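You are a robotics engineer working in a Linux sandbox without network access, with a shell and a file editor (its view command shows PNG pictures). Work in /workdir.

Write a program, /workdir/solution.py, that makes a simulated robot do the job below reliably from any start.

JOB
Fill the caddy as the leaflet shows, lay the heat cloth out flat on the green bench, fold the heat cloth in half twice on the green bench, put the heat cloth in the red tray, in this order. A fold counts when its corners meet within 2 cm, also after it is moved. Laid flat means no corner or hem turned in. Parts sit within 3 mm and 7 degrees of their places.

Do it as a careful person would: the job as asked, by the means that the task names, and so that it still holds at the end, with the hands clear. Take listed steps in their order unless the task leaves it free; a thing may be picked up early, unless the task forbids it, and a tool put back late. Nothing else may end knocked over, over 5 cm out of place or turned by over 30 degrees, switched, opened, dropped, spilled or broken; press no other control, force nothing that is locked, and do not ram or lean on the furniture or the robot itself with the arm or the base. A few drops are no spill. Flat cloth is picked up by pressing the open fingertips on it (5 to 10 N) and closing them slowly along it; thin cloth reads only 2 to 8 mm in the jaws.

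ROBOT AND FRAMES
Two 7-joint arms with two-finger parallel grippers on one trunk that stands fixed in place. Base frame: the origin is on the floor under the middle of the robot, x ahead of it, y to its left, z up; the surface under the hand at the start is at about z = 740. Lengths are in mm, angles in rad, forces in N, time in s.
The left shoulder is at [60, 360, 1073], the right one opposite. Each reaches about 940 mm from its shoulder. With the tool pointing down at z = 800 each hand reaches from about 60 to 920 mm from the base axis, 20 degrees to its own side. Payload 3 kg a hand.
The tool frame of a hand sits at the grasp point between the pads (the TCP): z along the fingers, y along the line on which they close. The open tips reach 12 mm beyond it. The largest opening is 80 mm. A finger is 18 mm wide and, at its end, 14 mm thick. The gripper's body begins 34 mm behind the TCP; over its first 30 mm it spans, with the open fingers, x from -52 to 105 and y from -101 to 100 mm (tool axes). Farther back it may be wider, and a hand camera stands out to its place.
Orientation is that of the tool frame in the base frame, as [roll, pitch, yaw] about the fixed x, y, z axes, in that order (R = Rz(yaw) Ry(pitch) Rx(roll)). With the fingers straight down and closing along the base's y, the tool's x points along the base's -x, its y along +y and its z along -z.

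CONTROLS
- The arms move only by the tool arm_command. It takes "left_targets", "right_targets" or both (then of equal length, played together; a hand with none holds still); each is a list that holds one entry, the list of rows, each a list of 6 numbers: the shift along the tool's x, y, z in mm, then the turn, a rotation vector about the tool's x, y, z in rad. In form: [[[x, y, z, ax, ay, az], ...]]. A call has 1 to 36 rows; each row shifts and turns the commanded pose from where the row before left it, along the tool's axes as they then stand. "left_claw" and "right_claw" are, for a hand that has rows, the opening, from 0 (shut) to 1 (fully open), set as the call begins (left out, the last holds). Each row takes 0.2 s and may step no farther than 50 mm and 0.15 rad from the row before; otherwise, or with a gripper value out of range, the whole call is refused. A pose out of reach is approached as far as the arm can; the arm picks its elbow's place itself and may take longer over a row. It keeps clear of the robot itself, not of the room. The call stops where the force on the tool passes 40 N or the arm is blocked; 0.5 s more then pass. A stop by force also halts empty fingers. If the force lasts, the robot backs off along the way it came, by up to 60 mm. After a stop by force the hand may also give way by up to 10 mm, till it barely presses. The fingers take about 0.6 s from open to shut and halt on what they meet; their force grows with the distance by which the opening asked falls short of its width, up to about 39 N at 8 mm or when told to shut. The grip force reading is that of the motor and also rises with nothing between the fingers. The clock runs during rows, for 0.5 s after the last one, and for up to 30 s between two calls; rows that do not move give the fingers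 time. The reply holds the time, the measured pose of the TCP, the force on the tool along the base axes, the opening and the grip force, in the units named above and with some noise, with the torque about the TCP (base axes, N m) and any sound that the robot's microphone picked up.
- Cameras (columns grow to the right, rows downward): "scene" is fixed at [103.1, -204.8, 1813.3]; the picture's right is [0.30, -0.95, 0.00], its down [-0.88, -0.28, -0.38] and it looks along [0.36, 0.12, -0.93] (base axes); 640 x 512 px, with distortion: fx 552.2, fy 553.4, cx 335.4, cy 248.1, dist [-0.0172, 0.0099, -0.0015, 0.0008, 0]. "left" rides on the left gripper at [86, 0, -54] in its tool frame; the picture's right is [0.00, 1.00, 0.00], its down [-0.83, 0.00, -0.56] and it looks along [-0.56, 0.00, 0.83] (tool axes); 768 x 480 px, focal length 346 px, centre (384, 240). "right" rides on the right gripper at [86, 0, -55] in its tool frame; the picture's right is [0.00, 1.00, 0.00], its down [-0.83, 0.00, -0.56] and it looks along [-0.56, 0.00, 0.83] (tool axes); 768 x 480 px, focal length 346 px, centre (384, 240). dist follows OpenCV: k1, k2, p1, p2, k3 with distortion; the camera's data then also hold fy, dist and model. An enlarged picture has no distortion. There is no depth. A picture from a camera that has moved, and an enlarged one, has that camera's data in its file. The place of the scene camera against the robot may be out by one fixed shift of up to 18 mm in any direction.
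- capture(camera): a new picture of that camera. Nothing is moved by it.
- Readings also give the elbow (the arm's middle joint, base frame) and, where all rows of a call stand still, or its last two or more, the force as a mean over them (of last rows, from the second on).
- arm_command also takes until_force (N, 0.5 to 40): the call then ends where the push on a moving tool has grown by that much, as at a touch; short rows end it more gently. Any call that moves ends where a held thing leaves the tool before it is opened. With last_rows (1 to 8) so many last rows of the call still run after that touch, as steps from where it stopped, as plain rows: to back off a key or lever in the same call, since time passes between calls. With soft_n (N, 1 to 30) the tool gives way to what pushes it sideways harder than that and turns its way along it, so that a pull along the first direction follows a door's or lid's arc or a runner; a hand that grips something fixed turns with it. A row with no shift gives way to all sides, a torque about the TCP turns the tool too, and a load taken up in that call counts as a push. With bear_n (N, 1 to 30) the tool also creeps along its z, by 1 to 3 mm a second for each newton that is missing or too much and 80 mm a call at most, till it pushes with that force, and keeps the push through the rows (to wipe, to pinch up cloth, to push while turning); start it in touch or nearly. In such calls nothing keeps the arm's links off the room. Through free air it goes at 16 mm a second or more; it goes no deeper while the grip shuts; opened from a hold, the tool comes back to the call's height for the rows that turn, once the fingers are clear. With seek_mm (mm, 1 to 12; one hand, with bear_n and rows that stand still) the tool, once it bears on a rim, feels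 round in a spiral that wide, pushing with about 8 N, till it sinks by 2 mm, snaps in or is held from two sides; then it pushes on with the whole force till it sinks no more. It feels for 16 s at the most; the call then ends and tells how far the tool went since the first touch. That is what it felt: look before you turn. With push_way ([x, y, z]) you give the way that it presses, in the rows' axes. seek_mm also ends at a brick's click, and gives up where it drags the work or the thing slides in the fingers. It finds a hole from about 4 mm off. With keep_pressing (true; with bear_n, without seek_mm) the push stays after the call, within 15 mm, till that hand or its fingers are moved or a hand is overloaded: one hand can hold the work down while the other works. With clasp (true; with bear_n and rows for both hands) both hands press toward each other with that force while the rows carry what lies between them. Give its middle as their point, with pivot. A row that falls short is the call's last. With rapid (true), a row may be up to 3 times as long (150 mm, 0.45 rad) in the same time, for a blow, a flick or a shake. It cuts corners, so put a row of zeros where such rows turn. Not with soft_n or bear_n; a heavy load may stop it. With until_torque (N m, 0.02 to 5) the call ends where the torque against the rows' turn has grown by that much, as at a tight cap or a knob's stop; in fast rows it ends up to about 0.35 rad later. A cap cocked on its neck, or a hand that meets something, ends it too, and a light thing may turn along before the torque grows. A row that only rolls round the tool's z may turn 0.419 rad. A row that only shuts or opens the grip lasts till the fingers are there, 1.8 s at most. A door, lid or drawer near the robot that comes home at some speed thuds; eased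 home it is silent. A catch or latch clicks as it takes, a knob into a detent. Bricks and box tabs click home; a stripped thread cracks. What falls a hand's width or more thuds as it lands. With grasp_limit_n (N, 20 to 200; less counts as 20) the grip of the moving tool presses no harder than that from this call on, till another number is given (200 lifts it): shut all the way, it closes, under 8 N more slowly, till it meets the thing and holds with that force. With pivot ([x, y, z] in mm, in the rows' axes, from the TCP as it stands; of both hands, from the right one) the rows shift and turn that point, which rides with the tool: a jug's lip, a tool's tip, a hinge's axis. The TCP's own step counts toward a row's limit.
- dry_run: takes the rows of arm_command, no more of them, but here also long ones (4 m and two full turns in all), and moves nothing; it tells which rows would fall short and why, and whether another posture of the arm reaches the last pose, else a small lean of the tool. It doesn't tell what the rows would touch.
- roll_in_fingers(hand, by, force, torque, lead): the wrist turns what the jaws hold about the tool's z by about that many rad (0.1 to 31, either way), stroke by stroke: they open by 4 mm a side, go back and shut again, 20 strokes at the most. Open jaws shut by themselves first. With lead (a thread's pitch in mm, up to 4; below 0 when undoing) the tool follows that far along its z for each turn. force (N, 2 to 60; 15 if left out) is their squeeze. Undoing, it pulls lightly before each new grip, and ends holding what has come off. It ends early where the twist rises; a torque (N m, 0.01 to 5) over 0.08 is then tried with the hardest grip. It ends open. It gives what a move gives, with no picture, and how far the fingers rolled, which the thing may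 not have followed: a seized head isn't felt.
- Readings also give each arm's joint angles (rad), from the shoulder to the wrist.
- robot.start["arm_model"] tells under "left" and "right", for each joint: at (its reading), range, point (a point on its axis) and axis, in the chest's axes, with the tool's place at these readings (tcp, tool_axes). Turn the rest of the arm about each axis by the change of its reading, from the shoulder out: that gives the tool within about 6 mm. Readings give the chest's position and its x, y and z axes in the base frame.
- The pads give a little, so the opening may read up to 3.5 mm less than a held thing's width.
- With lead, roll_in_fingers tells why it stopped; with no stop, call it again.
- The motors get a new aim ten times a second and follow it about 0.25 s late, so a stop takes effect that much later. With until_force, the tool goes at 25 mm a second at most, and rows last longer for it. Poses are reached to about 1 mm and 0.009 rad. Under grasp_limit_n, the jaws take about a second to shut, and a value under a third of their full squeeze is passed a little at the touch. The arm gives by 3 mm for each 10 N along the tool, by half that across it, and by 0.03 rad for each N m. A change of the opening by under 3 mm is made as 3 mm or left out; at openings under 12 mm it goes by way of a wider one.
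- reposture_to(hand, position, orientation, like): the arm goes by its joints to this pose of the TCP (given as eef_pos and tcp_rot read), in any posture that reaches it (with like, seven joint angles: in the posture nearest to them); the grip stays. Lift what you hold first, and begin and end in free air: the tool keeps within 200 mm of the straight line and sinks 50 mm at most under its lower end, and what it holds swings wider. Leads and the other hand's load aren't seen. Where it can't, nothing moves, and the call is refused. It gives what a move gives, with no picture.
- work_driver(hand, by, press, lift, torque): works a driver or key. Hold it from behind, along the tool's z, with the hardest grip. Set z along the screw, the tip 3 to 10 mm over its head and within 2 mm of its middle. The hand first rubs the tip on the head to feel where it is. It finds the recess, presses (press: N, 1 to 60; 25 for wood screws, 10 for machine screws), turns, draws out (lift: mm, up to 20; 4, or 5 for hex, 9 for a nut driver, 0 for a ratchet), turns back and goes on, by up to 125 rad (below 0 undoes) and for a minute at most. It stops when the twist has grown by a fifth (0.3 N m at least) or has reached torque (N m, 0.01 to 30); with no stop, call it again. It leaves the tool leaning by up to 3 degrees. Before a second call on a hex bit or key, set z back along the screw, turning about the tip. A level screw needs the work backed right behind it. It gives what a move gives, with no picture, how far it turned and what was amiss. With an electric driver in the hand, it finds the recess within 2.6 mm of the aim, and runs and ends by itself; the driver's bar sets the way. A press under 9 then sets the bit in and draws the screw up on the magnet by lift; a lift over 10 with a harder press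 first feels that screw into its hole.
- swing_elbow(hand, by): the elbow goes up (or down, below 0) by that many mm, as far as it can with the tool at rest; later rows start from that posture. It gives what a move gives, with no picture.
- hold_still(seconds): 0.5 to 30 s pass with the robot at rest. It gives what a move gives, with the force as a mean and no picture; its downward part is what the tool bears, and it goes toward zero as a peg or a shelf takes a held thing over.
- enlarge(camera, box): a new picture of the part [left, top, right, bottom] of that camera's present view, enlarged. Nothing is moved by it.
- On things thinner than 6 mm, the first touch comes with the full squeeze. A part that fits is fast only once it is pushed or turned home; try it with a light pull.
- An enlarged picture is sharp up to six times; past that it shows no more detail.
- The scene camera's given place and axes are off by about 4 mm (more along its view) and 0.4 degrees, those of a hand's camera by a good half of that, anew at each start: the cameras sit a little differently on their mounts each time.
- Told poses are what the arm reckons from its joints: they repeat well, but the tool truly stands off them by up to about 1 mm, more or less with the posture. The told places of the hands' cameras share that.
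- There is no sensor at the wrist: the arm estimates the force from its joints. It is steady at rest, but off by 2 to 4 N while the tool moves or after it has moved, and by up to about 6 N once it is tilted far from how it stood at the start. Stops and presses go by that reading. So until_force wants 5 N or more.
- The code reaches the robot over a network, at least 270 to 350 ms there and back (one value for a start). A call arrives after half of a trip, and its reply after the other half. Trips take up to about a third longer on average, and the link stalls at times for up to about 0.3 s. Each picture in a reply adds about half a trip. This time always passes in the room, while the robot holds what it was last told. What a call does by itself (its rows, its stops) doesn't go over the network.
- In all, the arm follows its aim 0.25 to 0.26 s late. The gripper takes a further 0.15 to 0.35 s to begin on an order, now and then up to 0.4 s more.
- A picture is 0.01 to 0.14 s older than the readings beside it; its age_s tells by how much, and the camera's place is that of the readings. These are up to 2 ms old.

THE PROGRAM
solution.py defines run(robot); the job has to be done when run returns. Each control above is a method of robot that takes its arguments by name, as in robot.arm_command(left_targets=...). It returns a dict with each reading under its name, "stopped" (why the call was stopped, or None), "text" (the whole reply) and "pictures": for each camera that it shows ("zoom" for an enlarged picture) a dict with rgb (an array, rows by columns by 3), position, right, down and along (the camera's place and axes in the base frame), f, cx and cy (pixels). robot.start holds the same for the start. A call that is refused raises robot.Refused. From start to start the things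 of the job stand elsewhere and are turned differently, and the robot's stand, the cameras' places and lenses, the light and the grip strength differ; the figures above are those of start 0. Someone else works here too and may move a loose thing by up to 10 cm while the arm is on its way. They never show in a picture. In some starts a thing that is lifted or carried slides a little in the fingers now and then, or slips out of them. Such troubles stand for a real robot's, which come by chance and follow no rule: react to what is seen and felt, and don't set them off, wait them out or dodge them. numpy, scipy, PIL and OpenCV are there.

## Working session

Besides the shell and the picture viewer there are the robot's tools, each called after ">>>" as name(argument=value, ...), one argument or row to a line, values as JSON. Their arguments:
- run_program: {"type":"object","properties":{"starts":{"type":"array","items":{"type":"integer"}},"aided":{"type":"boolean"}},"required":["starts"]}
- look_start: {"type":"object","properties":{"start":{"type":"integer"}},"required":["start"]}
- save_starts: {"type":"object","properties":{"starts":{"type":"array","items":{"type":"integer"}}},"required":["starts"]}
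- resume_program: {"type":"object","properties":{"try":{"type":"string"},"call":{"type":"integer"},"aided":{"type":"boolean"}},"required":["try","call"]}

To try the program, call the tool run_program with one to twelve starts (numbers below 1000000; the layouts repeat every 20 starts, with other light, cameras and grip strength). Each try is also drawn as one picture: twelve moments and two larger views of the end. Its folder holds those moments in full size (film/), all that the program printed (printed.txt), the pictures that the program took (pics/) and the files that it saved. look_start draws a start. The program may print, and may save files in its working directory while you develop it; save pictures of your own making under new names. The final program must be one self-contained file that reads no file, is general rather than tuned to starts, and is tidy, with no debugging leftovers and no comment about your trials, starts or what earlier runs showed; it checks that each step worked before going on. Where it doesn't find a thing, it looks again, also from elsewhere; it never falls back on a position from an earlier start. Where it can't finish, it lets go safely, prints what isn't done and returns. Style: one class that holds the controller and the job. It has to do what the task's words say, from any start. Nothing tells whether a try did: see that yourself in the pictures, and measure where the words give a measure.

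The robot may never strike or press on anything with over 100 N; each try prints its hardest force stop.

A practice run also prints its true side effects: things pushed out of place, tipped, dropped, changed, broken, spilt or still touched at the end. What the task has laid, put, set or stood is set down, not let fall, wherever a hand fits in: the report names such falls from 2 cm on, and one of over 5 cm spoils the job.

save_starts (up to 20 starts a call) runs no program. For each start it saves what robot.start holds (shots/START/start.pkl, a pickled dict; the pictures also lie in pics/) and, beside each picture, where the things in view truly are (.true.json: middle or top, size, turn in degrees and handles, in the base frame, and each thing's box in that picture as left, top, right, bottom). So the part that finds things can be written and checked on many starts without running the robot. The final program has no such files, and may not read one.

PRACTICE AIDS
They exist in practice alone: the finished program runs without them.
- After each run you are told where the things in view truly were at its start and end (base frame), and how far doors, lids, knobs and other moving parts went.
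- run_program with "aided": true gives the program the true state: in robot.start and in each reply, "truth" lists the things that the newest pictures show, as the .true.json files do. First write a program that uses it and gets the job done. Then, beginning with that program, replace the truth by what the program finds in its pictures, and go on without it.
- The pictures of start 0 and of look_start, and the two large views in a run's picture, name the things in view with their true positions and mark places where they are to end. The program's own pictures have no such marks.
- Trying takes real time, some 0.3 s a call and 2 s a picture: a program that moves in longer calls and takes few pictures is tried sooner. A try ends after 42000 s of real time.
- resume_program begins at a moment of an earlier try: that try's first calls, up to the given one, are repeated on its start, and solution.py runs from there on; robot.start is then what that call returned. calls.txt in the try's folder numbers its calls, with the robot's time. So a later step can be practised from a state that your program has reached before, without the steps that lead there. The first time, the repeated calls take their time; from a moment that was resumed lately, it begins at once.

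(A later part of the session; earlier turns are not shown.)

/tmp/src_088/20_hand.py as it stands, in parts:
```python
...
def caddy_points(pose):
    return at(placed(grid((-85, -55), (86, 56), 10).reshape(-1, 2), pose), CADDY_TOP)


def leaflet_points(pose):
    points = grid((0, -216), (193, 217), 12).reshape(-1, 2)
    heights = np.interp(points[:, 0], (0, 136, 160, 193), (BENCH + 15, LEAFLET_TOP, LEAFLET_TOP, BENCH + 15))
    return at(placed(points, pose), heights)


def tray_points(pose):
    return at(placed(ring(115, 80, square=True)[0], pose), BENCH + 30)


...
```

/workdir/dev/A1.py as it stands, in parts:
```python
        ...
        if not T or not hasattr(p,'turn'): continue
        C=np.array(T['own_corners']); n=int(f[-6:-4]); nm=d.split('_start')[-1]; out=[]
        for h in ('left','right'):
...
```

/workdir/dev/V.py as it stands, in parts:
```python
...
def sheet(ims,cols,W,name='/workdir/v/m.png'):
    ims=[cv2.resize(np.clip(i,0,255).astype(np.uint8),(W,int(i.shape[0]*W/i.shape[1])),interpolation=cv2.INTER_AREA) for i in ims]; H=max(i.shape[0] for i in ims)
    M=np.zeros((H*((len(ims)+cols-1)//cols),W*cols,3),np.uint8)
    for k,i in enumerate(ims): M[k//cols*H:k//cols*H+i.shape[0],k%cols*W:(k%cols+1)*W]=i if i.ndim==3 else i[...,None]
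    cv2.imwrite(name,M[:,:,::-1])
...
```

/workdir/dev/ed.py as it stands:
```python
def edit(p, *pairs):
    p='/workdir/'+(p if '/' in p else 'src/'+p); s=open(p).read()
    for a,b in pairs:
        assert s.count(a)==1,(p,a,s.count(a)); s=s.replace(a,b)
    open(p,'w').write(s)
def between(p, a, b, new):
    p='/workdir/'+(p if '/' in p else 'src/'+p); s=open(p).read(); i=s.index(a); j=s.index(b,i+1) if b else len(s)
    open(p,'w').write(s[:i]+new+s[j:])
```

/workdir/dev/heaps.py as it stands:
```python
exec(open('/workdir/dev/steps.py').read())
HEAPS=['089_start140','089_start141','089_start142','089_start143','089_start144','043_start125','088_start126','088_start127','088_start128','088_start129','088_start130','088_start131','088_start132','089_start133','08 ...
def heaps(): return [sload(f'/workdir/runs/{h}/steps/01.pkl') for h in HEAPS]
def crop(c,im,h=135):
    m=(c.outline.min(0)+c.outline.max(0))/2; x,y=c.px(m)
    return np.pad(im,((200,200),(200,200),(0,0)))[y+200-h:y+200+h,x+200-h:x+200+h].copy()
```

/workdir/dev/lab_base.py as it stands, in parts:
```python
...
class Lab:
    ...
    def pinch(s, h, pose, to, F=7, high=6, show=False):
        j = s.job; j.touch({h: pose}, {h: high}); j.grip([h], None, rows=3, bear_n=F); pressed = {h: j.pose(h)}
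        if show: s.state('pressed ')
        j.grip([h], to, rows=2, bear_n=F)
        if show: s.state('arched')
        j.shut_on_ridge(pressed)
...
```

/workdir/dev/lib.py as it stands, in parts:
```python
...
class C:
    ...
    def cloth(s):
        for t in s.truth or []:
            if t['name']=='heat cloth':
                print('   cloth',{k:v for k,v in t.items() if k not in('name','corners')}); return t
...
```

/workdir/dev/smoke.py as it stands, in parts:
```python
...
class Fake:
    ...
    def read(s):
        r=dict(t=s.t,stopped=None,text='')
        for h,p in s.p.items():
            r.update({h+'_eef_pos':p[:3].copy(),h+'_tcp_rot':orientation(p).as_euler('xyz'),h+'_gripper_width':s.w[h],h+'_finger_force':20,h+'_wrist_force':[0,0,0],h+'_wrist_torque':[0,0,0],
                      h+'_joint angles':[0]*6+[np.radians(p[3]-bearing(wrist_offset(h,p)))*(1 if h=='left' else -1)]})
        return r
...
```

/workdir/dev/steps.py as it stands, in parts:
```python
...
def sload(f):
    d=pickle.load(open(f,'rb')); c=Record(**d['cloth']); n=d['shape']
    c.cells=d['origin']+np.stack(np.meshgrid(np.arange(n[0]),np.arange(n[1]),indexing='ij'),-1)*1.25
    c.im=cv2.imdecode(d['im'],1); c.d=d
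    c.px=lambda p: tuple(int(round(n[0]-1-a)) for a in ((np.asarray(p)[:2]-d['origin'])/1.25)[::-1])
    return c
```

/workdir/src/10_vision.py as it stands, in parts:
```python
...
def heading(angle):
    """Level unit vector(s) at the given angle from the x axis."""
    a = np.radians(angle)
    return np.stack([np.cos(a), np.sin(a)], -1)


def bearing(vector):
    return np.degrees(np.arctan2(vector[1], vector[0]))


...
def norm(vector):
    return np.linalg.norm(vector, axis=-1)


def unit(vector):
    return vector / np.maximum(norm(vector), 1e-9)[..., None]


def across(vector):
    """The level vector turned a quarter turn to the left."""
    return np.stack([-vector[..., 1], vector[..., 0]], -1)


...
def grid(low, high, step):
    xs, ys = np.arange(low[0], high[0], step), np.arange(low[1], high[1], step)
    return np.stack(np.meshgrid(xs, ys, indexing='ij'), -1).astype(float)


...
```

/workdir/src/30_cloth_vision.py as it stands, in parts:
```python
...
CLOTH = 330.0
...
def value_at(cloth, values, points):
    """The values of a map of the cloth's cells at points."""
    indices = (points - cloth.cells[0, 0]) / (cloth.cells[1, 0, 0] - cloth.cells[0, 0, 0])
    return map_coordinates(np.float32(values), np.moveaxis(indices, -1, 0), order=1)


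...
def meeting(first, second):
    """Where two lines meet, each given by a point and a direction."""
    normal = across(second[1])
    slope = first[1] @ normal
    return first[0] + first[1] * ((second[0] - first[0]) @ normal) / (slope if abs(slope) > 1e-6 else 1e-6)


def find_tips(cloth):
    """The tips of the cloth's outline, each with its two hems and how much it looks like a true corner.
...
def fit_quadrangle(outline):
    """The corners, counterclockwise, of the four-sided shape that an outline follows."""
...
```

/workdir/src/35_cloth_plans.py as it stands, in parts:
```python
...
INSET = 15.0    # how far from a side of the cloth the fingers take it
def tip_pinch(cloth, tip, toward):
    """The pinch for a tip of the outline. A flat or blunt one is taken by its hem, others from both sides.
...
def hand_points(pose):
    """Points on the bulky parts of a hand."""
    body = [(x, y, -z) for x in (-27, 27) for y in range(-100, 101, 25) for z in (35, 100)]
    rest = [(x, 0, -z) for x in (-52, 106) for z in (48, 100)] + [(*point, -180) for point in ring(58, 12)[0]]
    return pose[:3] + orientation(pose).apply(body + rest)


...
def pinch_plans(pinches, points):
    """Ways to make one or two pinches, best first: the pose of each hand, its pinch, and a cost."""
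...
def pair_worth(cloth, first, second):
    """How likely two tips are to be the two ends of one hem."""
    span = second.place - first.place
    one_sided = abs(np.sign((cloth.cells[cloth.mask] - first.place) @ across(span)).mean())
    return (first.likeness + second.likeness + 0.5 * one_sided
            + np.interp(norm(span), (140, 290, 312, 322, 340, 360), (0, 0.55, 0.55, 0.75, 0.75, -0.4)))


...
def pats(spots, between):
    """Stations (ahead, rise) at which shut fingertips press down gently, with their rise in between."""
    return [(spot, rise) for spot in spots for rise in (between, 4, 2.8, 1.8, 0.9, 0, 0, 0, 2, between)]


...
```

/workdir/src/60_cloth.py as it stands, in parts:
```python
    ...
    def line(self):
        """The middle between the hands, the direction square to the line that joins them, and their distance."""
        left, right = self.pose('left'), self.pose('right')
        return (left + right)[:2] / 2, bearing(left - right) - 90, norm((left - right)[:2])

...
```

```bash
cd /workdir && cp -r src /tmp/src_089 && cat > /tmp/e.py <<'E'
exec(open('/workdir/dev/ed.py').read())
between('30_cloth_vision.py','def find_tips(cloth):','def fit_quadrangle(',
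'''def find_holds(cloth):
    """The places of the outline at which the cloth may be taken: its tips, and where it runs straight.

    Each has the directions of its hems, ahead and back, and a worth that is highest for a true corner.
    """
    outline = cloth.outline
    back, ahead = (np.roll(outline, shift, 0) - outline for shift in (11, -11))
    angles = (bearing(back.T) - bearing(ahead.T)) % 360
    tips = (angles == minimum_filter1d(angles, 21, mode='wrap')) & (angles < 125)
    straight = (np.abs(angles - 180) < 25) & (np.arange(len(outline)) % 7 == 0)
    holds = []
    for index in np.flatnonzero(tips | straight):
        place = outline[index]
        if tips[index]:
            arms = [outline[(index + way * np.arange(4, 17)) % len(outline)] for way in (1, -1)]
            lines = [(arm.mean(0), unit(arm[-5:].mean(0) - arm[:5].mean(0))) for arm in arms]
            hems, blunt = [way for _, way in lines], norm(meeting(*lines) - place)
            bend = max(np.ptp((arm - point) @ across(way)) for arm, (point, way) in zip(arms, lines))
            worth = (np.interp(angles[index], (45, 75, 103, 125), (0.4, 1, 1, 0.4))
                     * np.interp(bend, (2, 8), (1, 0.6)) * np.interp(blunt, (3, 9), (1, 0.6)))
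            place = meeting(*lines) if blunt < 4 else place
        else:
            hems = unit(ahead[index] - back[index]) * [[1], [-1]]
            worth = np.interp(abs(angles[index] - 180), (8, 25), (0.6, 0.45))
        holds.append(Record(place=place, hems=hems, worth=worth, angle=angles[index], along=2.0 * index))
    return holds


''')
between('35_cloth_plans.py','def tip_pinch(','def hand_points(',
'''def hem_pinch(cloth, hold, side):
    """The pinch that takes a hold by its hem ahead (side 1) or back (-1). It is worth more on flat cloth.

    One fingertip stands on the bench, and the other draws the hem up against it.
    """
    hem = hold.hems[side < 0]
    inward = across(hem) * side
    place = hold.place + hem * (hold.angle < 125) * (INSET + max(90 - hold.angle, 0) / 3) + inward * 16
    under = place + grid((-7, -7), (8, 30), 7).reshape(-1, 2) @ [hem, inward]
    heights = np.where(value_at(cloth, cloth.mask, under) > 0.5, value_at(cloth, cloth.heights, under), 25)
    return Record(place=place, along=bearing(hem), opening=36, roll=2.0 * side, kind='corner' if hold.angle < 125 else 'hem',
                  worth=hold.worth * np.interp(np.percentile(heights, 70), (5, 12, 25), (1, 0.7, 0.3)))


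''')
between('35_cloth_plans.py','def pair_worth(','def pats(',
'''def spreading_plans(cloth, holds, points):
    """Ways to take the cloth by two holds that seem to be on one hem, or else by one hold, best first."""
    firsts, seconds = ([(hold, hem_pinch(cloth, hold, side)) for hold in holds] for side in (1, -1))
    choices = [(pinch.worth - 1, [pinch]) for _, pinch in firsts + seconds]
    for (first, one), (second, other) in product(firsts, seconds):
        hem, span = (second.along - first.along) % (2.0 * len(cloth.outline)), norm(second.place - first.place)
        if hem < CLOTH + 50 and norm(other.place - one.place) > 135:
            choices.append((one.worth + other.worth + np.interp(hem / span, (1.3, 1.8), (0.8, 0))
                            + np.interp(span, (150, 230, 305, 318, 342, 360), (0, 0.2, 0.25, 0.45, 0.45, -0.4)), [one, other]))
    choices.sort(key=lambda choice: -choice[0])
    for first in range(0, len(choices), 8):
        plans = [(plan.cost - 70 * worth, plan) for worth, pinches in choices[first:first + 8]
                 for plan in pinch_plans(pinches, points)[:3]]
        yield from (plan for _, plan in sorted(plans, key=lambda each: each[0])[:6])


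''')
E
python /tmp/e.py && cat > dev/tholds.py <<'E'
# tholds.py [run:start:step ...]: first choices of pinches
import sys; exec(open('/workdir/dev/heaps.py').read())
cs=[sload('/workdir/runs/%s_start%s/steps/%02d.pkl'%(*a.split(':')[:2],int(a.split(':')[2]))) for a in sys.argv[1:]] or heaps()
ims=[]
for k,c in enumerate(cs):
    K=c.d['known']; pts=np.vstack([caddy_points(K['caddy']),leaflet_points(K['leaflet']),tray_points(K['tray'])]); t=time.time()
    p=next(spreading_plans(c,find_holds(c),pts)); im=c.im.copy()
    for i,q in enumerate(c.d['truth']['own_corners']): cv2.circle(im,c.px(q),3,(0,255,255),-1)
    for h,q in p.pinches.items():
        d=across(heading(q.along))*q.opening/2; cv2.line(im,c.px(q.place-d),c.px(q.place+d),(255,0,255) if h=='left' else (255,255,0),2)
    im=crop(c,im,int(os.environ.get('H',135))); cv2.putText(im,f"{k} "+' '.join(f'{q.kind[:2]}{q.worth:.2f}' for h,q in sorted(p.pinches.items()))+f' {p.cost:.0f}',(4,20),0,0.6,(255,255,255),2); ims.append(im)
sheet(ims,5,300)
E
head -12 dev/V.py; python dev/tholds.py
```

```text
import sys,glob,pickle,time,os
sys.path.insert(0,'/workdir/dev')
for _f in sorted(glob.glob('/workdir/src/[123]*.py')): exec(open(_f).read())
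np.set_printoptions(precision=2,suppress=True,linewidth=200)
def rundir(r): return sorted(glob.glob(f'/workdir/runs/{r}'))[-1] if glob.glob(f'/workdir/runs/{r}') else sorted(glob.glob(f'/workdir/runs/{r}*'))[-1]
def vload(r,n):
    d=pickle.load(open(f'{rundir(r)}/views/{n:03d}.pkl','rb')); p,A=d['told']
    v=make_view(dict(rgb=cv2.imdecode(d['png'],1),position=p,right=A[:,0],down=A[:,1],along=A[:,2],f=d['focal'],cx=d['centre'][0]+.5,cy=d['centre'][1]+.5),(d['pose'][:3],orientation(d['pose'])),d['width'])
    v.cast=d['cast']; mount(v,d['err']); v.d=d; v.n=n; return v
def nviews(r): return len(glob.glob(f'{rundir(r)}/views/*.pkl'))
def sheet(ims,cols,W,name='/workdir/v/m.png'):
    ims=[cv2.resize(np.clip(i,0,255).astype(np.uint8),(W,int(i.shape[0]*W/i.shape[1])),interpolation=cv2.INTER_AREA) for i in ims]; H=max(i.shape[0] for i in ims)Traceback (most recent call last):
  File "/workdir/dev/tholds.py", line 7, in <module>
    p=next(spreading_plans(c,find_holds(c),pts)); im=c.im.copy()
  File "<string>", line 103, in spreading_plans
  File "<string>", line 103, in <genexpr>
  File "<string>", line 19, in hem_pinch
ValueError: operands could not be broadcast together with shapes (0,2,2) (2,0,18,2) 
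```

View /workdir/v/m.png

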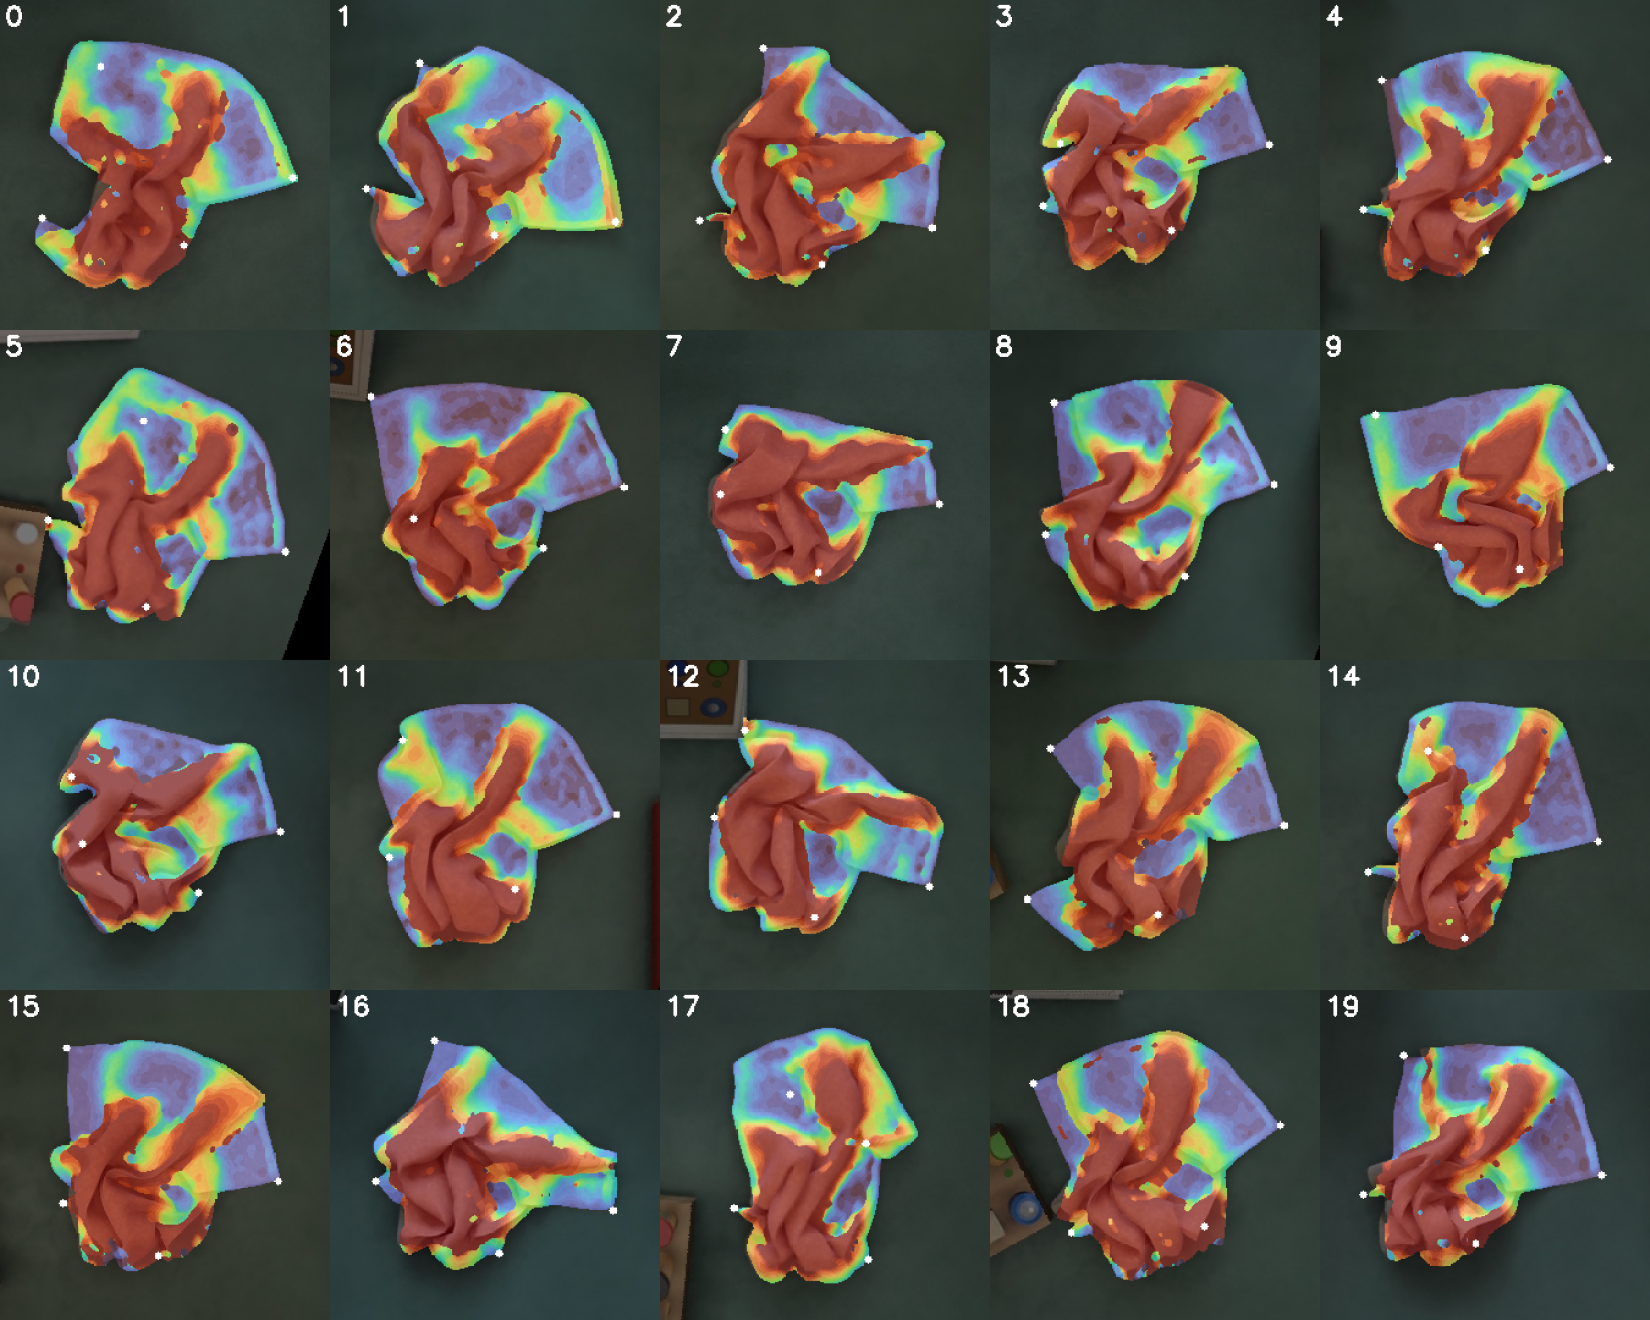

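```bash
cd /workdir && python - <<'E'
exec(open('/workdir/dev/ed.py').read())
edit('35_cloth_plans.py',("hem = hold.hems[side < 0]","hem = hold.hems[int(side < 0)]"))
E
python dev/tholds.py && echo ok
```

```text
ok
```

```bash
cd /workdir && ls src dev && wc -l src/*.py && cat src/30_cloth_vision.py
```

```text
dev:
A1.py
G.py
H.py
K.py
L.sh
L2.sh
L3.sh
Q.py
Q2.py
S.py
U.py
V.py
W.py
W.sh
W3.sh
X.sh
Z.py
__pycache__
data.py
ed.py
heaps.py
hooks.py
lab_base.py
lay.py
layouts.pkl
lib.py
mk.sh
mont.py
params.txt
plotlay.py
pstat.py
run_all.py
run_caddy.py
run_drop.py
run_fold.py
run_hang.py
run_lab.py
run_lab0.py
run_lab2.py
run_look.py
run_mid.py
run_resume.py
run_rev.py
run_rub.py
run_spread.py
run_sweep.py
run_sym.py
run_tent.py
run_wide.py
smoke.py
steps.py
tflaw.py
tholds.py
tlay.py
tlying.py
tparts.py
tplan.py
truth.py
tslip.py
tsurvey.py
tv.py
two.py
variants.txt

src:
10_vision.py
20_hand.py
30_cloth_vision.py
35_cloth_plans.py
40_control.py
50_caddy.py
60_cloth.py
70_fold.py
   501 src/10_vision.py
   164 src/20_hand.py
   170 src/30_cloth_vision.py
   281 src/35_cloth_plans.py
   169 src/40_control.py
   307 src/50_caddy.py
   282 src/60_cloth.py
   203 src/70_fold.py
  2077 total


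# ---------------------------------------------------------------- seeing the cloth

CLOTH = 330.0
CLOTH_TOP = BENCH + 1.5


def height_map(views, cells):
    """The height of the surface over each cell, from where the grain of the views agrees best."""
    def smooth(image, width):
        return cv2.GaussianBlur(image, (0, 0), width)

    grains = []
    for view in views:
        grey = np.log(view.rgb.mean(-1) + 10)
        grain = smooth(grey, 0.8) - smooth(grey, 3.0)
        grains.append(np.dstack([grain / np.sqrt(smooth(grain ** 2, 3.0) + 1e-5), view.free]))
    levels = np.r_[np.arange(-3, 15, 1.0), np.arange(15, 70, 2.0)]
    agreement = []
    for level in levels:
        seen = [sample(view, grain, at(cells, BENCH + level)) for view, grain in zip(views, grains)]
        pairs = [(one[..., 1] * other[..., 1], one[..., 0] * other[..., 0]) for one, other in combinations(seen, 2)]
        agreement.append(smooth(sum(free * match for free, match in pairs), 3.0)
                         / np.maximum(smooth(sum(free for free, _ in pairs), 3.0), 0.5))
    return np.float32(levels[np.argmax(agreement, 0)]), np.max(agreement, 0)


def mounting_shift(views, cells):
    """How far a camera is out sideways, from two views that it took at one place, half a turn apart."""
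    points, step = at(cells, CLOTH_TOP), cells[1, 0, 0] - cells[0, 0, 0]
    first, second = (cv2.GaussianBlur(blend([view], 'bench', points)[0], (0, 0), 2) for view in views)
    free = grown(blend(views, 'bench', points)[1] > 1.99, -12)
    with suppress(cv2.error):
        warp = cv2.findTransformECC(first, second, np.eye(2, 3, dtype=np.float32), cv2.MOTION_TRANSLATION,
                                    (3, 50, 1e-5), np.uint8(free), 5)[1]
        return np.clip(warp[::-1, 2] * step @ views[0].axes[:2, :2] / 2, -9, 9)
    return np.zeros(2)


def outline_of(mask, cells, spacing=2.0):
    """The border of a mask as evenly spaced points, counterclockwise."""
    border = max(cv2.findContours(np.uint8(mask), cv2.RETR_EXTERNAL, cv2.CHAIN_APPROX_NONE)[0], key=len)[:, 0]
    points = cells[border[:, 1], border[:, 0]]
    points = sum(np.roll(points, shift, 0) * weight for shift, weight in ((-1, 0.25), (0, 0.5), (1, 0.25)))
    if cv2.contourArea(np.float32(points), oriented=True) < 0:
        points = points[::-1]
    lengths = np.r_[0, np.cumsum(norm(np.diff(points, axis=0)))]
    return np.column_stack([np.interp(np.arange(0, lengths[-1], spacing), lengths, axis) for axis in points.T])


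def find_cloth(views, cells, allowed):
    """The cloth as the views show it: its mask, heights, outline and share of its full area. Or None."""
    step = cells[1, 0, 0] - cells[0, 0, 0]
    colour, _ = blend(views, 'cloth', at(cells, CLOTH_TOP))
    mask = largest(opened(binary_fill_holes((colour > 0.6) & allowed), 2 / step))
    if mask.sum() * step ** 2 < 0.05 * CLOTH ** 2:
        return None
    heights = cv2.medianBlur(height_map(views, cells)[0], 5)
    return Record(cells=cells, mask=mask, heights=heights, outline=outline_of(mask, cells),
                  centre=cells[mask].mean(0), share=mask.sum() * step ** 2 / CLOTH ** 2)


def value_at(cloth, values, points):
    """The values of a map of the cloth's cells at points."""
    indices = (points - cloth.cells[0, 0]) / (cloth.cells[1, 0, 0] - cloth.cells[0, 0, 0])
    return map_coordinates(np.float32(values), np.moveaxis(indices, -1, 0), order=1)


def height_near(cloth, place, radius, percentile=70):
    near = cloth.mask & (norm(cloth.cells - place) < radius)
    return float(np.percentile(cloth.heights[near], percentile)) if near.any() else 0.0


def meeting(first, second):
    """Where two lines meet, each given by a point and a direction."""
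    normal = across(second[1])
    slope = first[1] @ normal
    return first[0] + first[1] * ((second[0] - first[0]) @ normal) / (slope if abs(slope) > 1e-6 else 1e-6)


def find_holds(cloth):
    """The places of the outline at which the cloth may be taken: its tips, and where it runs straight.

    Each has the directions of its hems, ahead and back, and a worth that is highest for a true corner.
    """
    outline = cloth.outline
    back, ahead = (np.roll(outline, shift, 0) - outline for shift in (11, -11))
    angles = (bearing(back.T) - bearing(ahead.T)) % 360
    tips = (angles == minimum_filter1d(angles, 21, mode='wrap')) & (angles < 125)
    straight = (np.abs(angles - 180) < 25) & (np.arange(len(outline)) % 7 == 0)
    holds = []
    for index in np.flatnonzero(tips | straight):
        place = outline[index]
        if tips[index]:
            arms = [outline[(index + way * np.arange(4, 17)) % len(outline)] for way in (1, -1)]
            lines = [(arm.mean(0), unit(arm[-5:].mean(0) - arm[:5].mean(0))) for arm in arms]
            hems, blunt = [way for _, way in lines], norm(meeting(*lines) - place)
            bend = max(np.ptp((arm - point) @ across(way)) for arm, (point, way) in zip(arms, lines))
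            worth = (np.interp(angles[index], (45, 75, 103, 125), (0.4, 1, 1, 0.4))
                     * np.interp(bend, (2, 8), (1, 0.6)) * np.interp(blunt, (3, 9), (1, 0.6)))
            place = meeting(*lines) if blunt < 4 else place
        else:
            hems = unit(ahead[index] - back[index]) * [[1], [-1]]
            worth = np.interp(abs(angles[index] - 180), (8, 25), (0.6, 0.45))
        holds.append(Record(place=place, hems=hems, worth=worth, angle=angles[index], along=2.0 * index))
    return holds


def fit_quadrangle(outline):
    """The corners, counterclockwise, of the four-sided shape that an outline follows."""
    corners = cv2.boxPoints(cv2.minAreaRect(np.float32(outline))).astype(float)
    if cv2.contourArea(np.float32(corners), oriented=True) < 0:
        corners = corners[::-1]
    for reach in (25, 8, 4):
        lines = []
        for start, end in zip(corners, np.roll(corners, -1, 0)):
            way, length = unit(end - start), norm(end - start)
            along, inside = (outline - start) @ way, (outline - start) @ across(way)
            near = (along > 20) & (along < length - 20) & (np.abs(inside) < reach)
            slope, offset = np.polyfit(along[near], inside[near], 1) if near.sum() > 20 else (0, 0)
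            lines.append((start + across(way) * offset, unit(way + across(way) * slope)))
        corners = np.array([meeting(lines[index - 1], lines[index]) for index in range(4)])
    return corners


def find_corners(cloth):
    """The corners of a cloth that lies four-sided: where each should be, its true tip, and the way out."""
    corners = fit_quadrangle(cloth.outline)
    sides = unit(np.roll(corners, -1, 0) - corners)
    ways = unit(np.roll(sides, 1, 0) - sides)
    return corners, cloth.outline[(cloth.outline @ ways.T).argmax(0)], ways


def flaw_at(cloth, place, way, lack):
    """What is amiss at a place on the outline: how much cloth is lacking there, and how far it stands up.

    It is a tent if the edge is lower than the cloth behind it, and a curl otherwise.
    """
    edge, behind = (height_near(cloth, place - way * depth, 6, 50) for depth in (6, 22))
    return Record(place=place, way=way, lack=lack, height=max(edge, behind), tent=behind > max(edge + 2, 8),
                  thickness=height_near(cloth, place - way * 8, 20))


def find_flaws(cloth):
    """Where the cloth falls short of a full square or stands up, worst first.

    Of two opposite hems that may be the cause of a lack, the one that is turned in is the thicker.
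    """
    tree, (corners, tips, ways) = KDTree(cloth.outline), find_corners(cloth)
    ends = np.where(norm(tips - corners)[:, None] > 9, corners, tips)
    sides = np.roll(ends, -1, 0) - ends
    lacks = np.maximum(CLOTH - 2 - norm(sides), 0)
    shares = np.linspace(0.1, 0.9, 17)[:, None]
    flaws = []
    for index, (corner, end, side) in enumerate(zip(corners, ends, sides)):
        outward = -across(unit(side))
        hem = end + side * shares + outward * np.interp(shares, (0, 1), lacks[[index - 1, index - 3]])
        for points, way, (most, highest) in ((corner[None], ways[index], (9, 8.5)), (hem, outward, (10, 14))):
            depths, nearest = tree.query(points)
            depths *= value_at(cloth, cloth.mask, points) < 0.5
            found = [flaw_at(cloth, place, unit(point - place + 10 * way) if depth else way, depth)
                     for point, place, depth in zip(points, cloth.outline[nearest], depths)]
            sizes = np.array([max(flaw.lack / most, flaw.height / highest) for flaw in found])
            weights = np.cumsum(sizes ** 3 * (sizes > 1))
            if weights[-1]:
                flaws.append(found[np.searchsorted(weights, weights[-1] / 2)])
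    flaws = [flaw for flaw in flaws if flaw.thickness > 4.5 or not any(
        flaw.way @ other.way < -0.95 and other.thickness >= flaw.thickness + 2 for other in flaws)]
    return sorted(flaws, key=lambda flaw: -max(flaw.lack, flaw.height) * min(flaw.thickness + 1, 8))
```

```bash
cd /workdir && cat src/35_cloth_plans.py
```

```text
# ---------------------------------------------------------------- planning for the cloth
# A pinch has a place, an opening, and the direction along which it raises a ridge of cloth.

FINGERTIP = np.array([0.0, 0.0, 12.0])
HANG = 1120.0   # height from which the cloth hangs free
INSET = 15.0    # how far from a side of the cloth the fingers take it


def hem_pinch(cloth, hold, side):
    """The pinch that takes a hold by its hem ahead (side 1) or back (-1). It is worth more on flat cloth.

    One fingertip stands on the bench, and the other draws the hem up against it.
    """
    hem = hold.hems[int(side < 0)]
    inward = across(hem) * side
    place = hold.place + hem * (hold.angle < 125) * (INSET + max(90 - hold.angle, 0) / 3) + inward * 16
    under = place + grid((-7, -7), (8, 30), 7).reshape(-1, 2) @ [hem, inward]
    heights = np.where(value_at(cloth, cloth.mask, under) > 0.5, value_at(cloth, cloth.heights, under), 25)
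    return Record(place=place, along=bearing(hem), opening=36, roll=2.0 * side, kind='corner' if hold.angle < 125 else 'hem',
                  worth=hold.worth * np.interp(np.percentile(heights, 70), (5, 12, 25), (1, 0.7, 0.3)))


def hand_points(pose):
    """Points on the bulky parts of a hand."""
    body = [(x, y, -z) for x in (-27, 27) for y in range(-100, 101, 25) for z in (35, 100)]
    rest = [(x, 0, -z) for x in (-52, 106) for z in (48, 100)] + [(*point, -180) for point in ring(58, 12)[0]]
    return pose[:3] + orientation(pose).apply(body + rest)


def bench_poses(hand, place, yaw, roll, opening, points):
    """The poses with the fingertips on the bench that are in reach and clear, best first, with their costs."""
    poses = np.array([
        pose_with(FINGERTIP, at(place, BENCH + np.abs(np.sin(np.radians([pitch, roll]))) @ (9, opening / 2 + 12)),
                  tool_pose(place, 0, yaw, pitch, roll)) for pitch in (0, -8, 8, -16, 16, -24, 24, 32)])
    poses = poses[np.maximum(strain(hand, poses), strain(hand, raised(poses, 900))) < 0]
    rooms = clearance(poses, opening, points[norm(points[:, :2] - place) < 300], closing=True) if len(poses) else []
    return sorted(((pose, 0.25 * abs(pose[4]) + 0.7 * max(15 - room, 0))
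                   for pose, room in zip(poses, rooms) if room > 5), key=lambda each: each[1])


def bench_pose(*arguments):
    """The best of these poses, or None, with its cost."""
    return next(iter(bench_poses(*arguments)), (None, np.inf))


def air_pose(hand, place, height, yaw, wish=(0, 0)):
    """A pose in the air, with its pitch and roll as near to a wish as the arm's reach allows."""
    leans = sorted(product(range(-40, 41, 10), repeat=2), key=lambda lean: np.hypot(*lean))
    poses = np.array([tool_pose(place, height, yaw, *np.add(wish, lean)) for lean in leans])
    return poses[np.maximum(strain(hand, poses), 0).argmin()]


def room_along(path, opening, points):
    """How near the hand comes to any of the points on its way through the poses."""
    return clearance(np.linspace(path[:-1], path[1:], 8).reshape(-1, 6), opening, points).min()


def laying_path(hand, place, yaw, back, height, points):
    """The slanting way on which a hand lays hanging cloth down at a place, or None if it has no room."""
    for end, _ in bench_poses(hand, place, yaw, 0, 40, points):
        path = np.array([air_pose(hand, place + back * share, 765 + (height - 765) * share, yaw, end[4:])
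                         for share in (1, 0.75, 0.5, 0.25)]
                        + [end + np.r_[10 * unit(back), 13, 0, 0, 0], end + (0, 0, 5, 0, 0, 0)])
        if room_along(np.vstack([path, raised(end, 900)]), 36, points) > 10:
            return path
    return None


def facing(station):
    """The poses of hands that face each other at a station: (x, y, height, direction, distance)."""
    x, y, height, angle, span = station
    return {hand: air_pose(hand, (x, y) - heading(angle + yaw) * span / 2, height, angle + yaw)
            for hand, yaw in OUTWARD.items()}


def pinch_plans(pinches, points):
    """Ways to make one or two pinches, best first: the pose of each hand, its pinch, and a cost."""
    plans = []
    for hands in (['left', 'right'], ['right', 'left']):
        held = dict(zip(hands, pinches))
        options = []
        for hand, pinch in held.items():
            other = held.get(OTHER[hand])
            line = bearing(other.place - pinch.place) if other else pinch.along
            natural = OUTWARD[hand] + wrap(line - OUTWARD[hand]) + wrap(pinch.along - line)
            options.append([
                [(pose, cost + 0.08 * abs(turn) * bool(other) + 4 * (wrap(line - OUTWARD[hand] + 20) / 90) ** 2)
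                 for pose, cost in bench_poses(hand, pinch.place, natural + turn, pinch.roll * (-1 if turn else 1),
                                               pinch.opening, points)] for turn in (0, -180, 180)])
        for leans in product(*options):
            for choice in sorted(product(*leans), key=lambda choice: sum(cost for _, cost in choice)):
                poses, costs = zip(*choice)
                if len(poses) == 1 or clearance(poses[0], 80, hand_points(poses[1]))[0] > 20:
                    plans.append(Record(poses=dict(zip(hands, poses)), pinches=held, cost=sum(costs)))
                    break
    return sorted(plans, key=lambda plan: plan.cost)


def spreading_plans(cloth, holds, points):
    """Ways to take the cloth by two holds that seem to be on one hem, or else by one hold, best first."""
    firsts, seconds = ([(hold, hem_pinch(cloth, hold, side)) for hold in holds] for side in (1, -1))
    choices = [(pinch.worth - 1, [pinch]) for _, pinch in firsts + seconds]
    for (first, one), (second, other) in product(firsts, seconds):
        hem, span = (second.along - first.along) % (2.0 * len(cloth.outline)), norm(second.place - first.place)
        if hem < CLOTH + 50 and norm(other.place - one.place) > 135:
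            choices.append((one.worth + other.worth + np.interp(hem / span, (1.3, 1.8), (0.8, 0))
                            + np.interp(span, (150, 230, 305, 318, 342, 360), (0, 0.2, 0.25, 0.45, 0.45, -0.4)), [one, other]))
    choices.sort(key=lambda choice: -choice[0])
    for first in range(0, len(choices), 8):
        plans = [(plan.cost - 70 * worth, plan) for worth, pinches in choices[first:first + 8]
                 for plan in pinch_plans(pinches, points)[:3]]
        yield from (plan for _, plan in sorted(plans, key=lambda each: each[0])[:6])


def pats(spots, between):
    """Stations (ahead, rise) at which shut fingertips press down gently, with their rise in between."""
    return [(spot, rise) for spot in spots for rise in (between, 4, 2.8, 1.8, 0.9, 0, 0, 0, 2, between)]


def track(place, way, stations):
    """The points, with their heights over the bench, of stations (ahead, rise) from a place on."""
    return np.array([np.r_[place + way * ahead, rise] for ahead, rise in stations])


def smoothing(flaw, tries):
    """The track of shut fingertips that mends a flaw.

    A tent is only pressed, or it would roll under. What is turned in on top opens under a light stroke, and
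    its crease is pressed. A pleat that this has not opened is pulled out.
    """
    if flaw.tent and flaw.lack < 15:
        stations = pats((-22, -11), flaw.height + 5)
    elif tries and flaw.lack > 12:
        stations = pats([-20], 12)[:-2] + [(min(flaw.lack, 40) - 18, 0)]
    else:
        creases = [spot for spot in (-24, -15, -6, 3, 12) if min(flaw.lack, 20) - 30 < spot < flaw.lack - 3]
        stations = [(-flaw.lack - 28, 3.2)] + pats(creases, 3.2) + [(flaw.lack + 14, 3.2)]
    return track(flaw.place, flaw.way, stations)


def rubbing_plans(cloth, spots, way, pinned, points):
    """Ways to lead shut fingertips along a track, best first. If asked, the other hand pins the cloth."""
    inside = cloth.cells[grown(cloth.mask, -20)]
    pins = [(inside[norm(inside - spots[0, :2] + turned(way, turn) * distance).argmin()], abs(turn) / 5)
            for turn, distance in product((0, -35, 35), (170, 230))] if pinned else []
    plans = []
    for pin, cost in pins + [(None, 100)]:
        tips = [Record(place=spot, along=bearing(way * side), opening=0, roll=0.0, kind='rub')
                for spot, side in ((spots[-1, :2], -1), (pin, 1)) if spot is not None]
        for plan in pinch_plans(tips, points)[:3]:
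            plan.hand, *others = plan.poses
            plan.track = plan.poses[plan.hand] + np.pad(spots - at(spots[-1], 0), ((0, 0), (0, 3)))
            start = plan.poses[plan.hand] = plan.track[0] + (0, 0, 1.2, 0, 0, 0)
            plan.cost += cost
            if clearance(start, 0, points)[0] > 5 and all(
                    clearance(start, 0, hand_points(plan.poses[other]))[0] > 20 for other in others):
                plans.append(plan)
    return sorted(plans, key=lambda plan: plan.cost)


def halving_paths(poses, place):
    """Each hand's way to lift the cloth, lay it at a pose, and press the new crease forward and flat.

    The way down is shallow at first, so that the hems trail, and then drags the layers no more.
    """
    stations = [(-240, 196), (-240, 171), (-82, 110), (-38, 60), (-7, 20), (0, 7),
                (2, 26), (4, 18), (11, 13), (16, 8), (19, 2)]
    left, right = poses['left'], poses['right']
    middle, turn = (left + right)[:2] / 2, wrap(place[2] + 90 - bearing(left - right), 180)
    return {hand: np.array([pose + (0, 0, 196, 0, 0, 0)] + [
        np.r_[placed((65 + ahead, 0), place) + turned(pose[:2] - middle, turn), pose[2:] + (rise, turn, 0, 0)]
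        for ahead, rise in stations]) for hand, pose in poses.items()}


def halving_plans(corners, room_at, points):
    """Ways to pinch both ends of a middle line of the flat cloth and lay it folded at a place, best first."""
    middles = (corners + np.roll(corners, -1, 0)) / 2
    area = np.vstack([ring(1.0, 40, square=True)[0], (0, 0)]) * (CLOTH / 4 + 45, CLOTH / 2) - (45, 0)
    plans = [plan for ends in (middles[::2], middles[1::2]) for plan in pinch_plans([
        Record(place=end + unit(other - end) * INSET, along=bearing(other - end), kind='fold', opening=40, roll=0.0)
        for end, other in (ends, ends[::-1])], points)]
    for plan in sorted(plans, key=lambda plan: plan.cost):
        facing_angle = bearing(plan.poses['left'] - plan.poses['right']) - 90
        angles = facing_angle + np.add.outer((0, -20, 20, -45, 45, -70, 70, 90), (0, 180)).ravel()
        ways = ((place, halving_paths(plan.poses, place)) for place in resting_places(room_at, area, angles, (500, -70)))
        free = ((place, paths) for place, paths in ways if all(
            strain(hand, path).max() < 0 and room_along(path[2:7], 40, points) > 10 for hand, path in paths.items()))
        for place, paths in islice(free, 4):
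            yield Record(**vars(plan), place=place, paths=paths, turn=wrap(place[2] - facing_angle, 180))


def side_toward(corners, direction):
    """The middle of the side of a quadrangle that faces a direction, and the way in from there."""
    middles = (corners + np.roll(corners, -1, 0)) / 2
    index = (middles @ heading(direction)).argmax()
    return middles[index], across(unit(corners[index - 3] - corners[index]))


def quartering_plans(middle, inward, lead, places, points):
    """Ways to take a halved cloth by the middle of its crease and lay it at one of the places, best first.

    The hand leans by 45 degrees as it rises, so that the cloth hangs flat from that point, folded again,
    with all its corners lowest. It is laid along its diagonal; the half that leads comes to lie below.
    At last the hand turns back, which bends the held end of the new crease up into a fin.
    """
    stations = [(-290, 260), (-290, 232), (-112, 150), (-52, 82), (-10, 27), (0, 9)]
    bends = [(0, 8.4, 0.25), (0, 7.4, 0.5), (0, 6.4, 0.75), (0, 5.4, 1), (-3, 4.4, 1)]
    spot, twist, plans = middle + inward * 17, 45 * np.sign(across(heading(lead)) @ inward), []
    for hand, side, turns in product(SHOULDERS, (1, -1), (-360, 0, 360)):
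        pinch = pose_with(FINGERTIP, at(spot, BENCH + 3.4), tool_pose(spot, 0, bearing(inward * side) + turns, -22 * side))
        lift = pinch + [np.r_[inward * 30, 120, 0, 10 * side, 0], np.r_[inward * 140, 265, 0, 45 * side, 0]]
        if strain(hand, np.vstack([pinch, raised(pinch, 900), lift])).max() > 0 or clearance(pinch, 42, points)[0] < 8:
            continue
        for (rank, place), turn in product(enumerate(places), (0, -360, 360)):
            end, lean = placed((88, 0), place), np.r_[0, 0, 0, pinch[3] + wrap(place[2] - lead) + turn, 23 * side, 0]
            lay = [pose_with(FINGERTIP, at(end + heading(place[2]) * ahead, BENCH + 3 + rise), lean) for ahead, rise in stations]
            bend = [pose_with(FINGERTIP, at(end + heading(place[2] + twist) * ahead, BENCH + 3 + rise),
                              lean + np.r_[0, 0, 0, twist, -45 * side, 0] * share) for ahead, rise, share in bends]
            slack = -strain(hand, np.vstack([pinch, lift, lay, bend])).max()
            if slack > 0 and room_along(np.array(lay[1:] + bend[1::3]), 30, points) > 10:
                plans.append(Record(poses={hand: pinch}, paths={hand: np.vstack([lift, lay, bend])}, place=place, twist=twist,
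                                    pinches={hand: Record(place=spot, along=bearing(inward), opening=42)},
                                    cost=rank + abs(lean[3] - pinch[3]) / 20 - min(slack, 30)))
                break
    return sorted(plans, key=lambda plan: plan.cost)


def stowing_path(grip, angle, tray):
    """The way on which a hand draws the folded cloth, whose diagonal has an angle, square into the tray.

    The cloth trails like a cart, and the hand turns with it. It never hangs, so its layers stay together.
    """
    knots = np.repeat(grip[:2] + grid((-240, -240), (241, 241), 20).reshape(-1, 2), 4, 0)
    corners = tray[2] + np.resize([-135, -45, 45, 135], len(knots))
    shares = np.linspace(0, 1, 21)[:, None, None]
    points = (1 - shares) ** 2 * grip[:2] + 2 * shares * (1 - shares) * knots + shares ** 2 * (tray[:2] + heading(corners) * 80)
    steps, turns, skews = np.diff(points, axis=0), [0 * corners], []
    for step in steps:
        skews.append(wrap(bearing(step.T) - angle - turns[-1]))
        turns.append(turns[-1] + np.degrees(np.sin(np.radians(skews[-1])) * norm(step) / 150))
    rises = np.minimum(3 + norm(points - grip[:2]), 60)
    paths = grip + np.dstack([points - grip[:2], rises, turns, 0 * points])
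    costs = (np.abs(wrap(angle + turns[-1] - corners)) + 0.15 * np.abs(skews).max(0) + 0.02 * norm(steps).sum(0)
             + np.maximum(strain('right', paths.reshape(-1, 6)), 0).reshape(rises.shape).max(0))
    path = paths[1:, costs.argmin()]
    return np.vstack([path, path[-1] + np.r_[heading(corners[costs.argmin()]) * 22, -54, 0, 0, 0]])


def resting_places(room_at, area, angles, wish):
    """Poses near a wish at which the points of an area have room, best first; early angles are liked better."""
    centres = grid((310, -330), (800, 200), 20).reshape(-1, 2)
    found = []
    for rank, angle in enumerate(angles):
        room = room_at(centres[:, None] + turned(area, angle)).min(1)
        costs = 0.1 * norm(centres - wish) + 2 * rank + np.interp(room, (-200, 15, 35, 70), (700, 40, 8, 0))
        found += [(cost, np.append(centre, angle)) for cost, centre in zip(costs, centres)]
    return [pose for _, pose in sorted(found, key=lambda each: each[0])[:250]]


def work_square(room_at, points):
    """The pose at which the spread cloth has most room while both hands reach its corners, and that room."""
    centres = grid((330, -330), (800, 200), 10).reshape(-1, 2)
    area = np.vstack([ring(1.0, 56, square=True)[0], grid((-1, -1), (1.1, 1.1), 0.4).reshape(-1, 2)]) * CLOTH / 2
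    spots = {hand: np.array([(-1, y), (1, y)]) * (CLOTH / 2 - INSET) for hand, y in (('left', 1), ('right', -1))}
    found = []
    for angle in range(-30, 31, 5):
        room = room_at(centres[:, None] + turned(area, angle)).min(1)
        cost = 0.2 * abs(angle) + np.interp(room, (-200, 15, 35, 70), (700, 25, 5, 0))
        for hand, corners in spots.items():
            level = norm(centres[:, None] + turned(corners, angle) - SHOULDERS[hand][:2])
            cost += 0.15 * np.maximum(level.max(1) - 680, 0) + 0.15 * np.maximum(350 - level.min(1), 0)
        found += [(cost[index], np.append(centres[index], angle), room[index]) for index in np.argsort(cost)[:40]]

    def full_cost(candidate):
        cost, pose, _ = candidate
        return cost + sum(min(bench_pose(hand, place, OUTWARD[hand] + pose[2], 0, 40, points)[1], 40)
                          for hand, corners in spots.items() for place in placed(corners, pose))

    return min(sorted(found, key=lambda candidate: candidate[0])[:200], key=full_cost)[1:]
```

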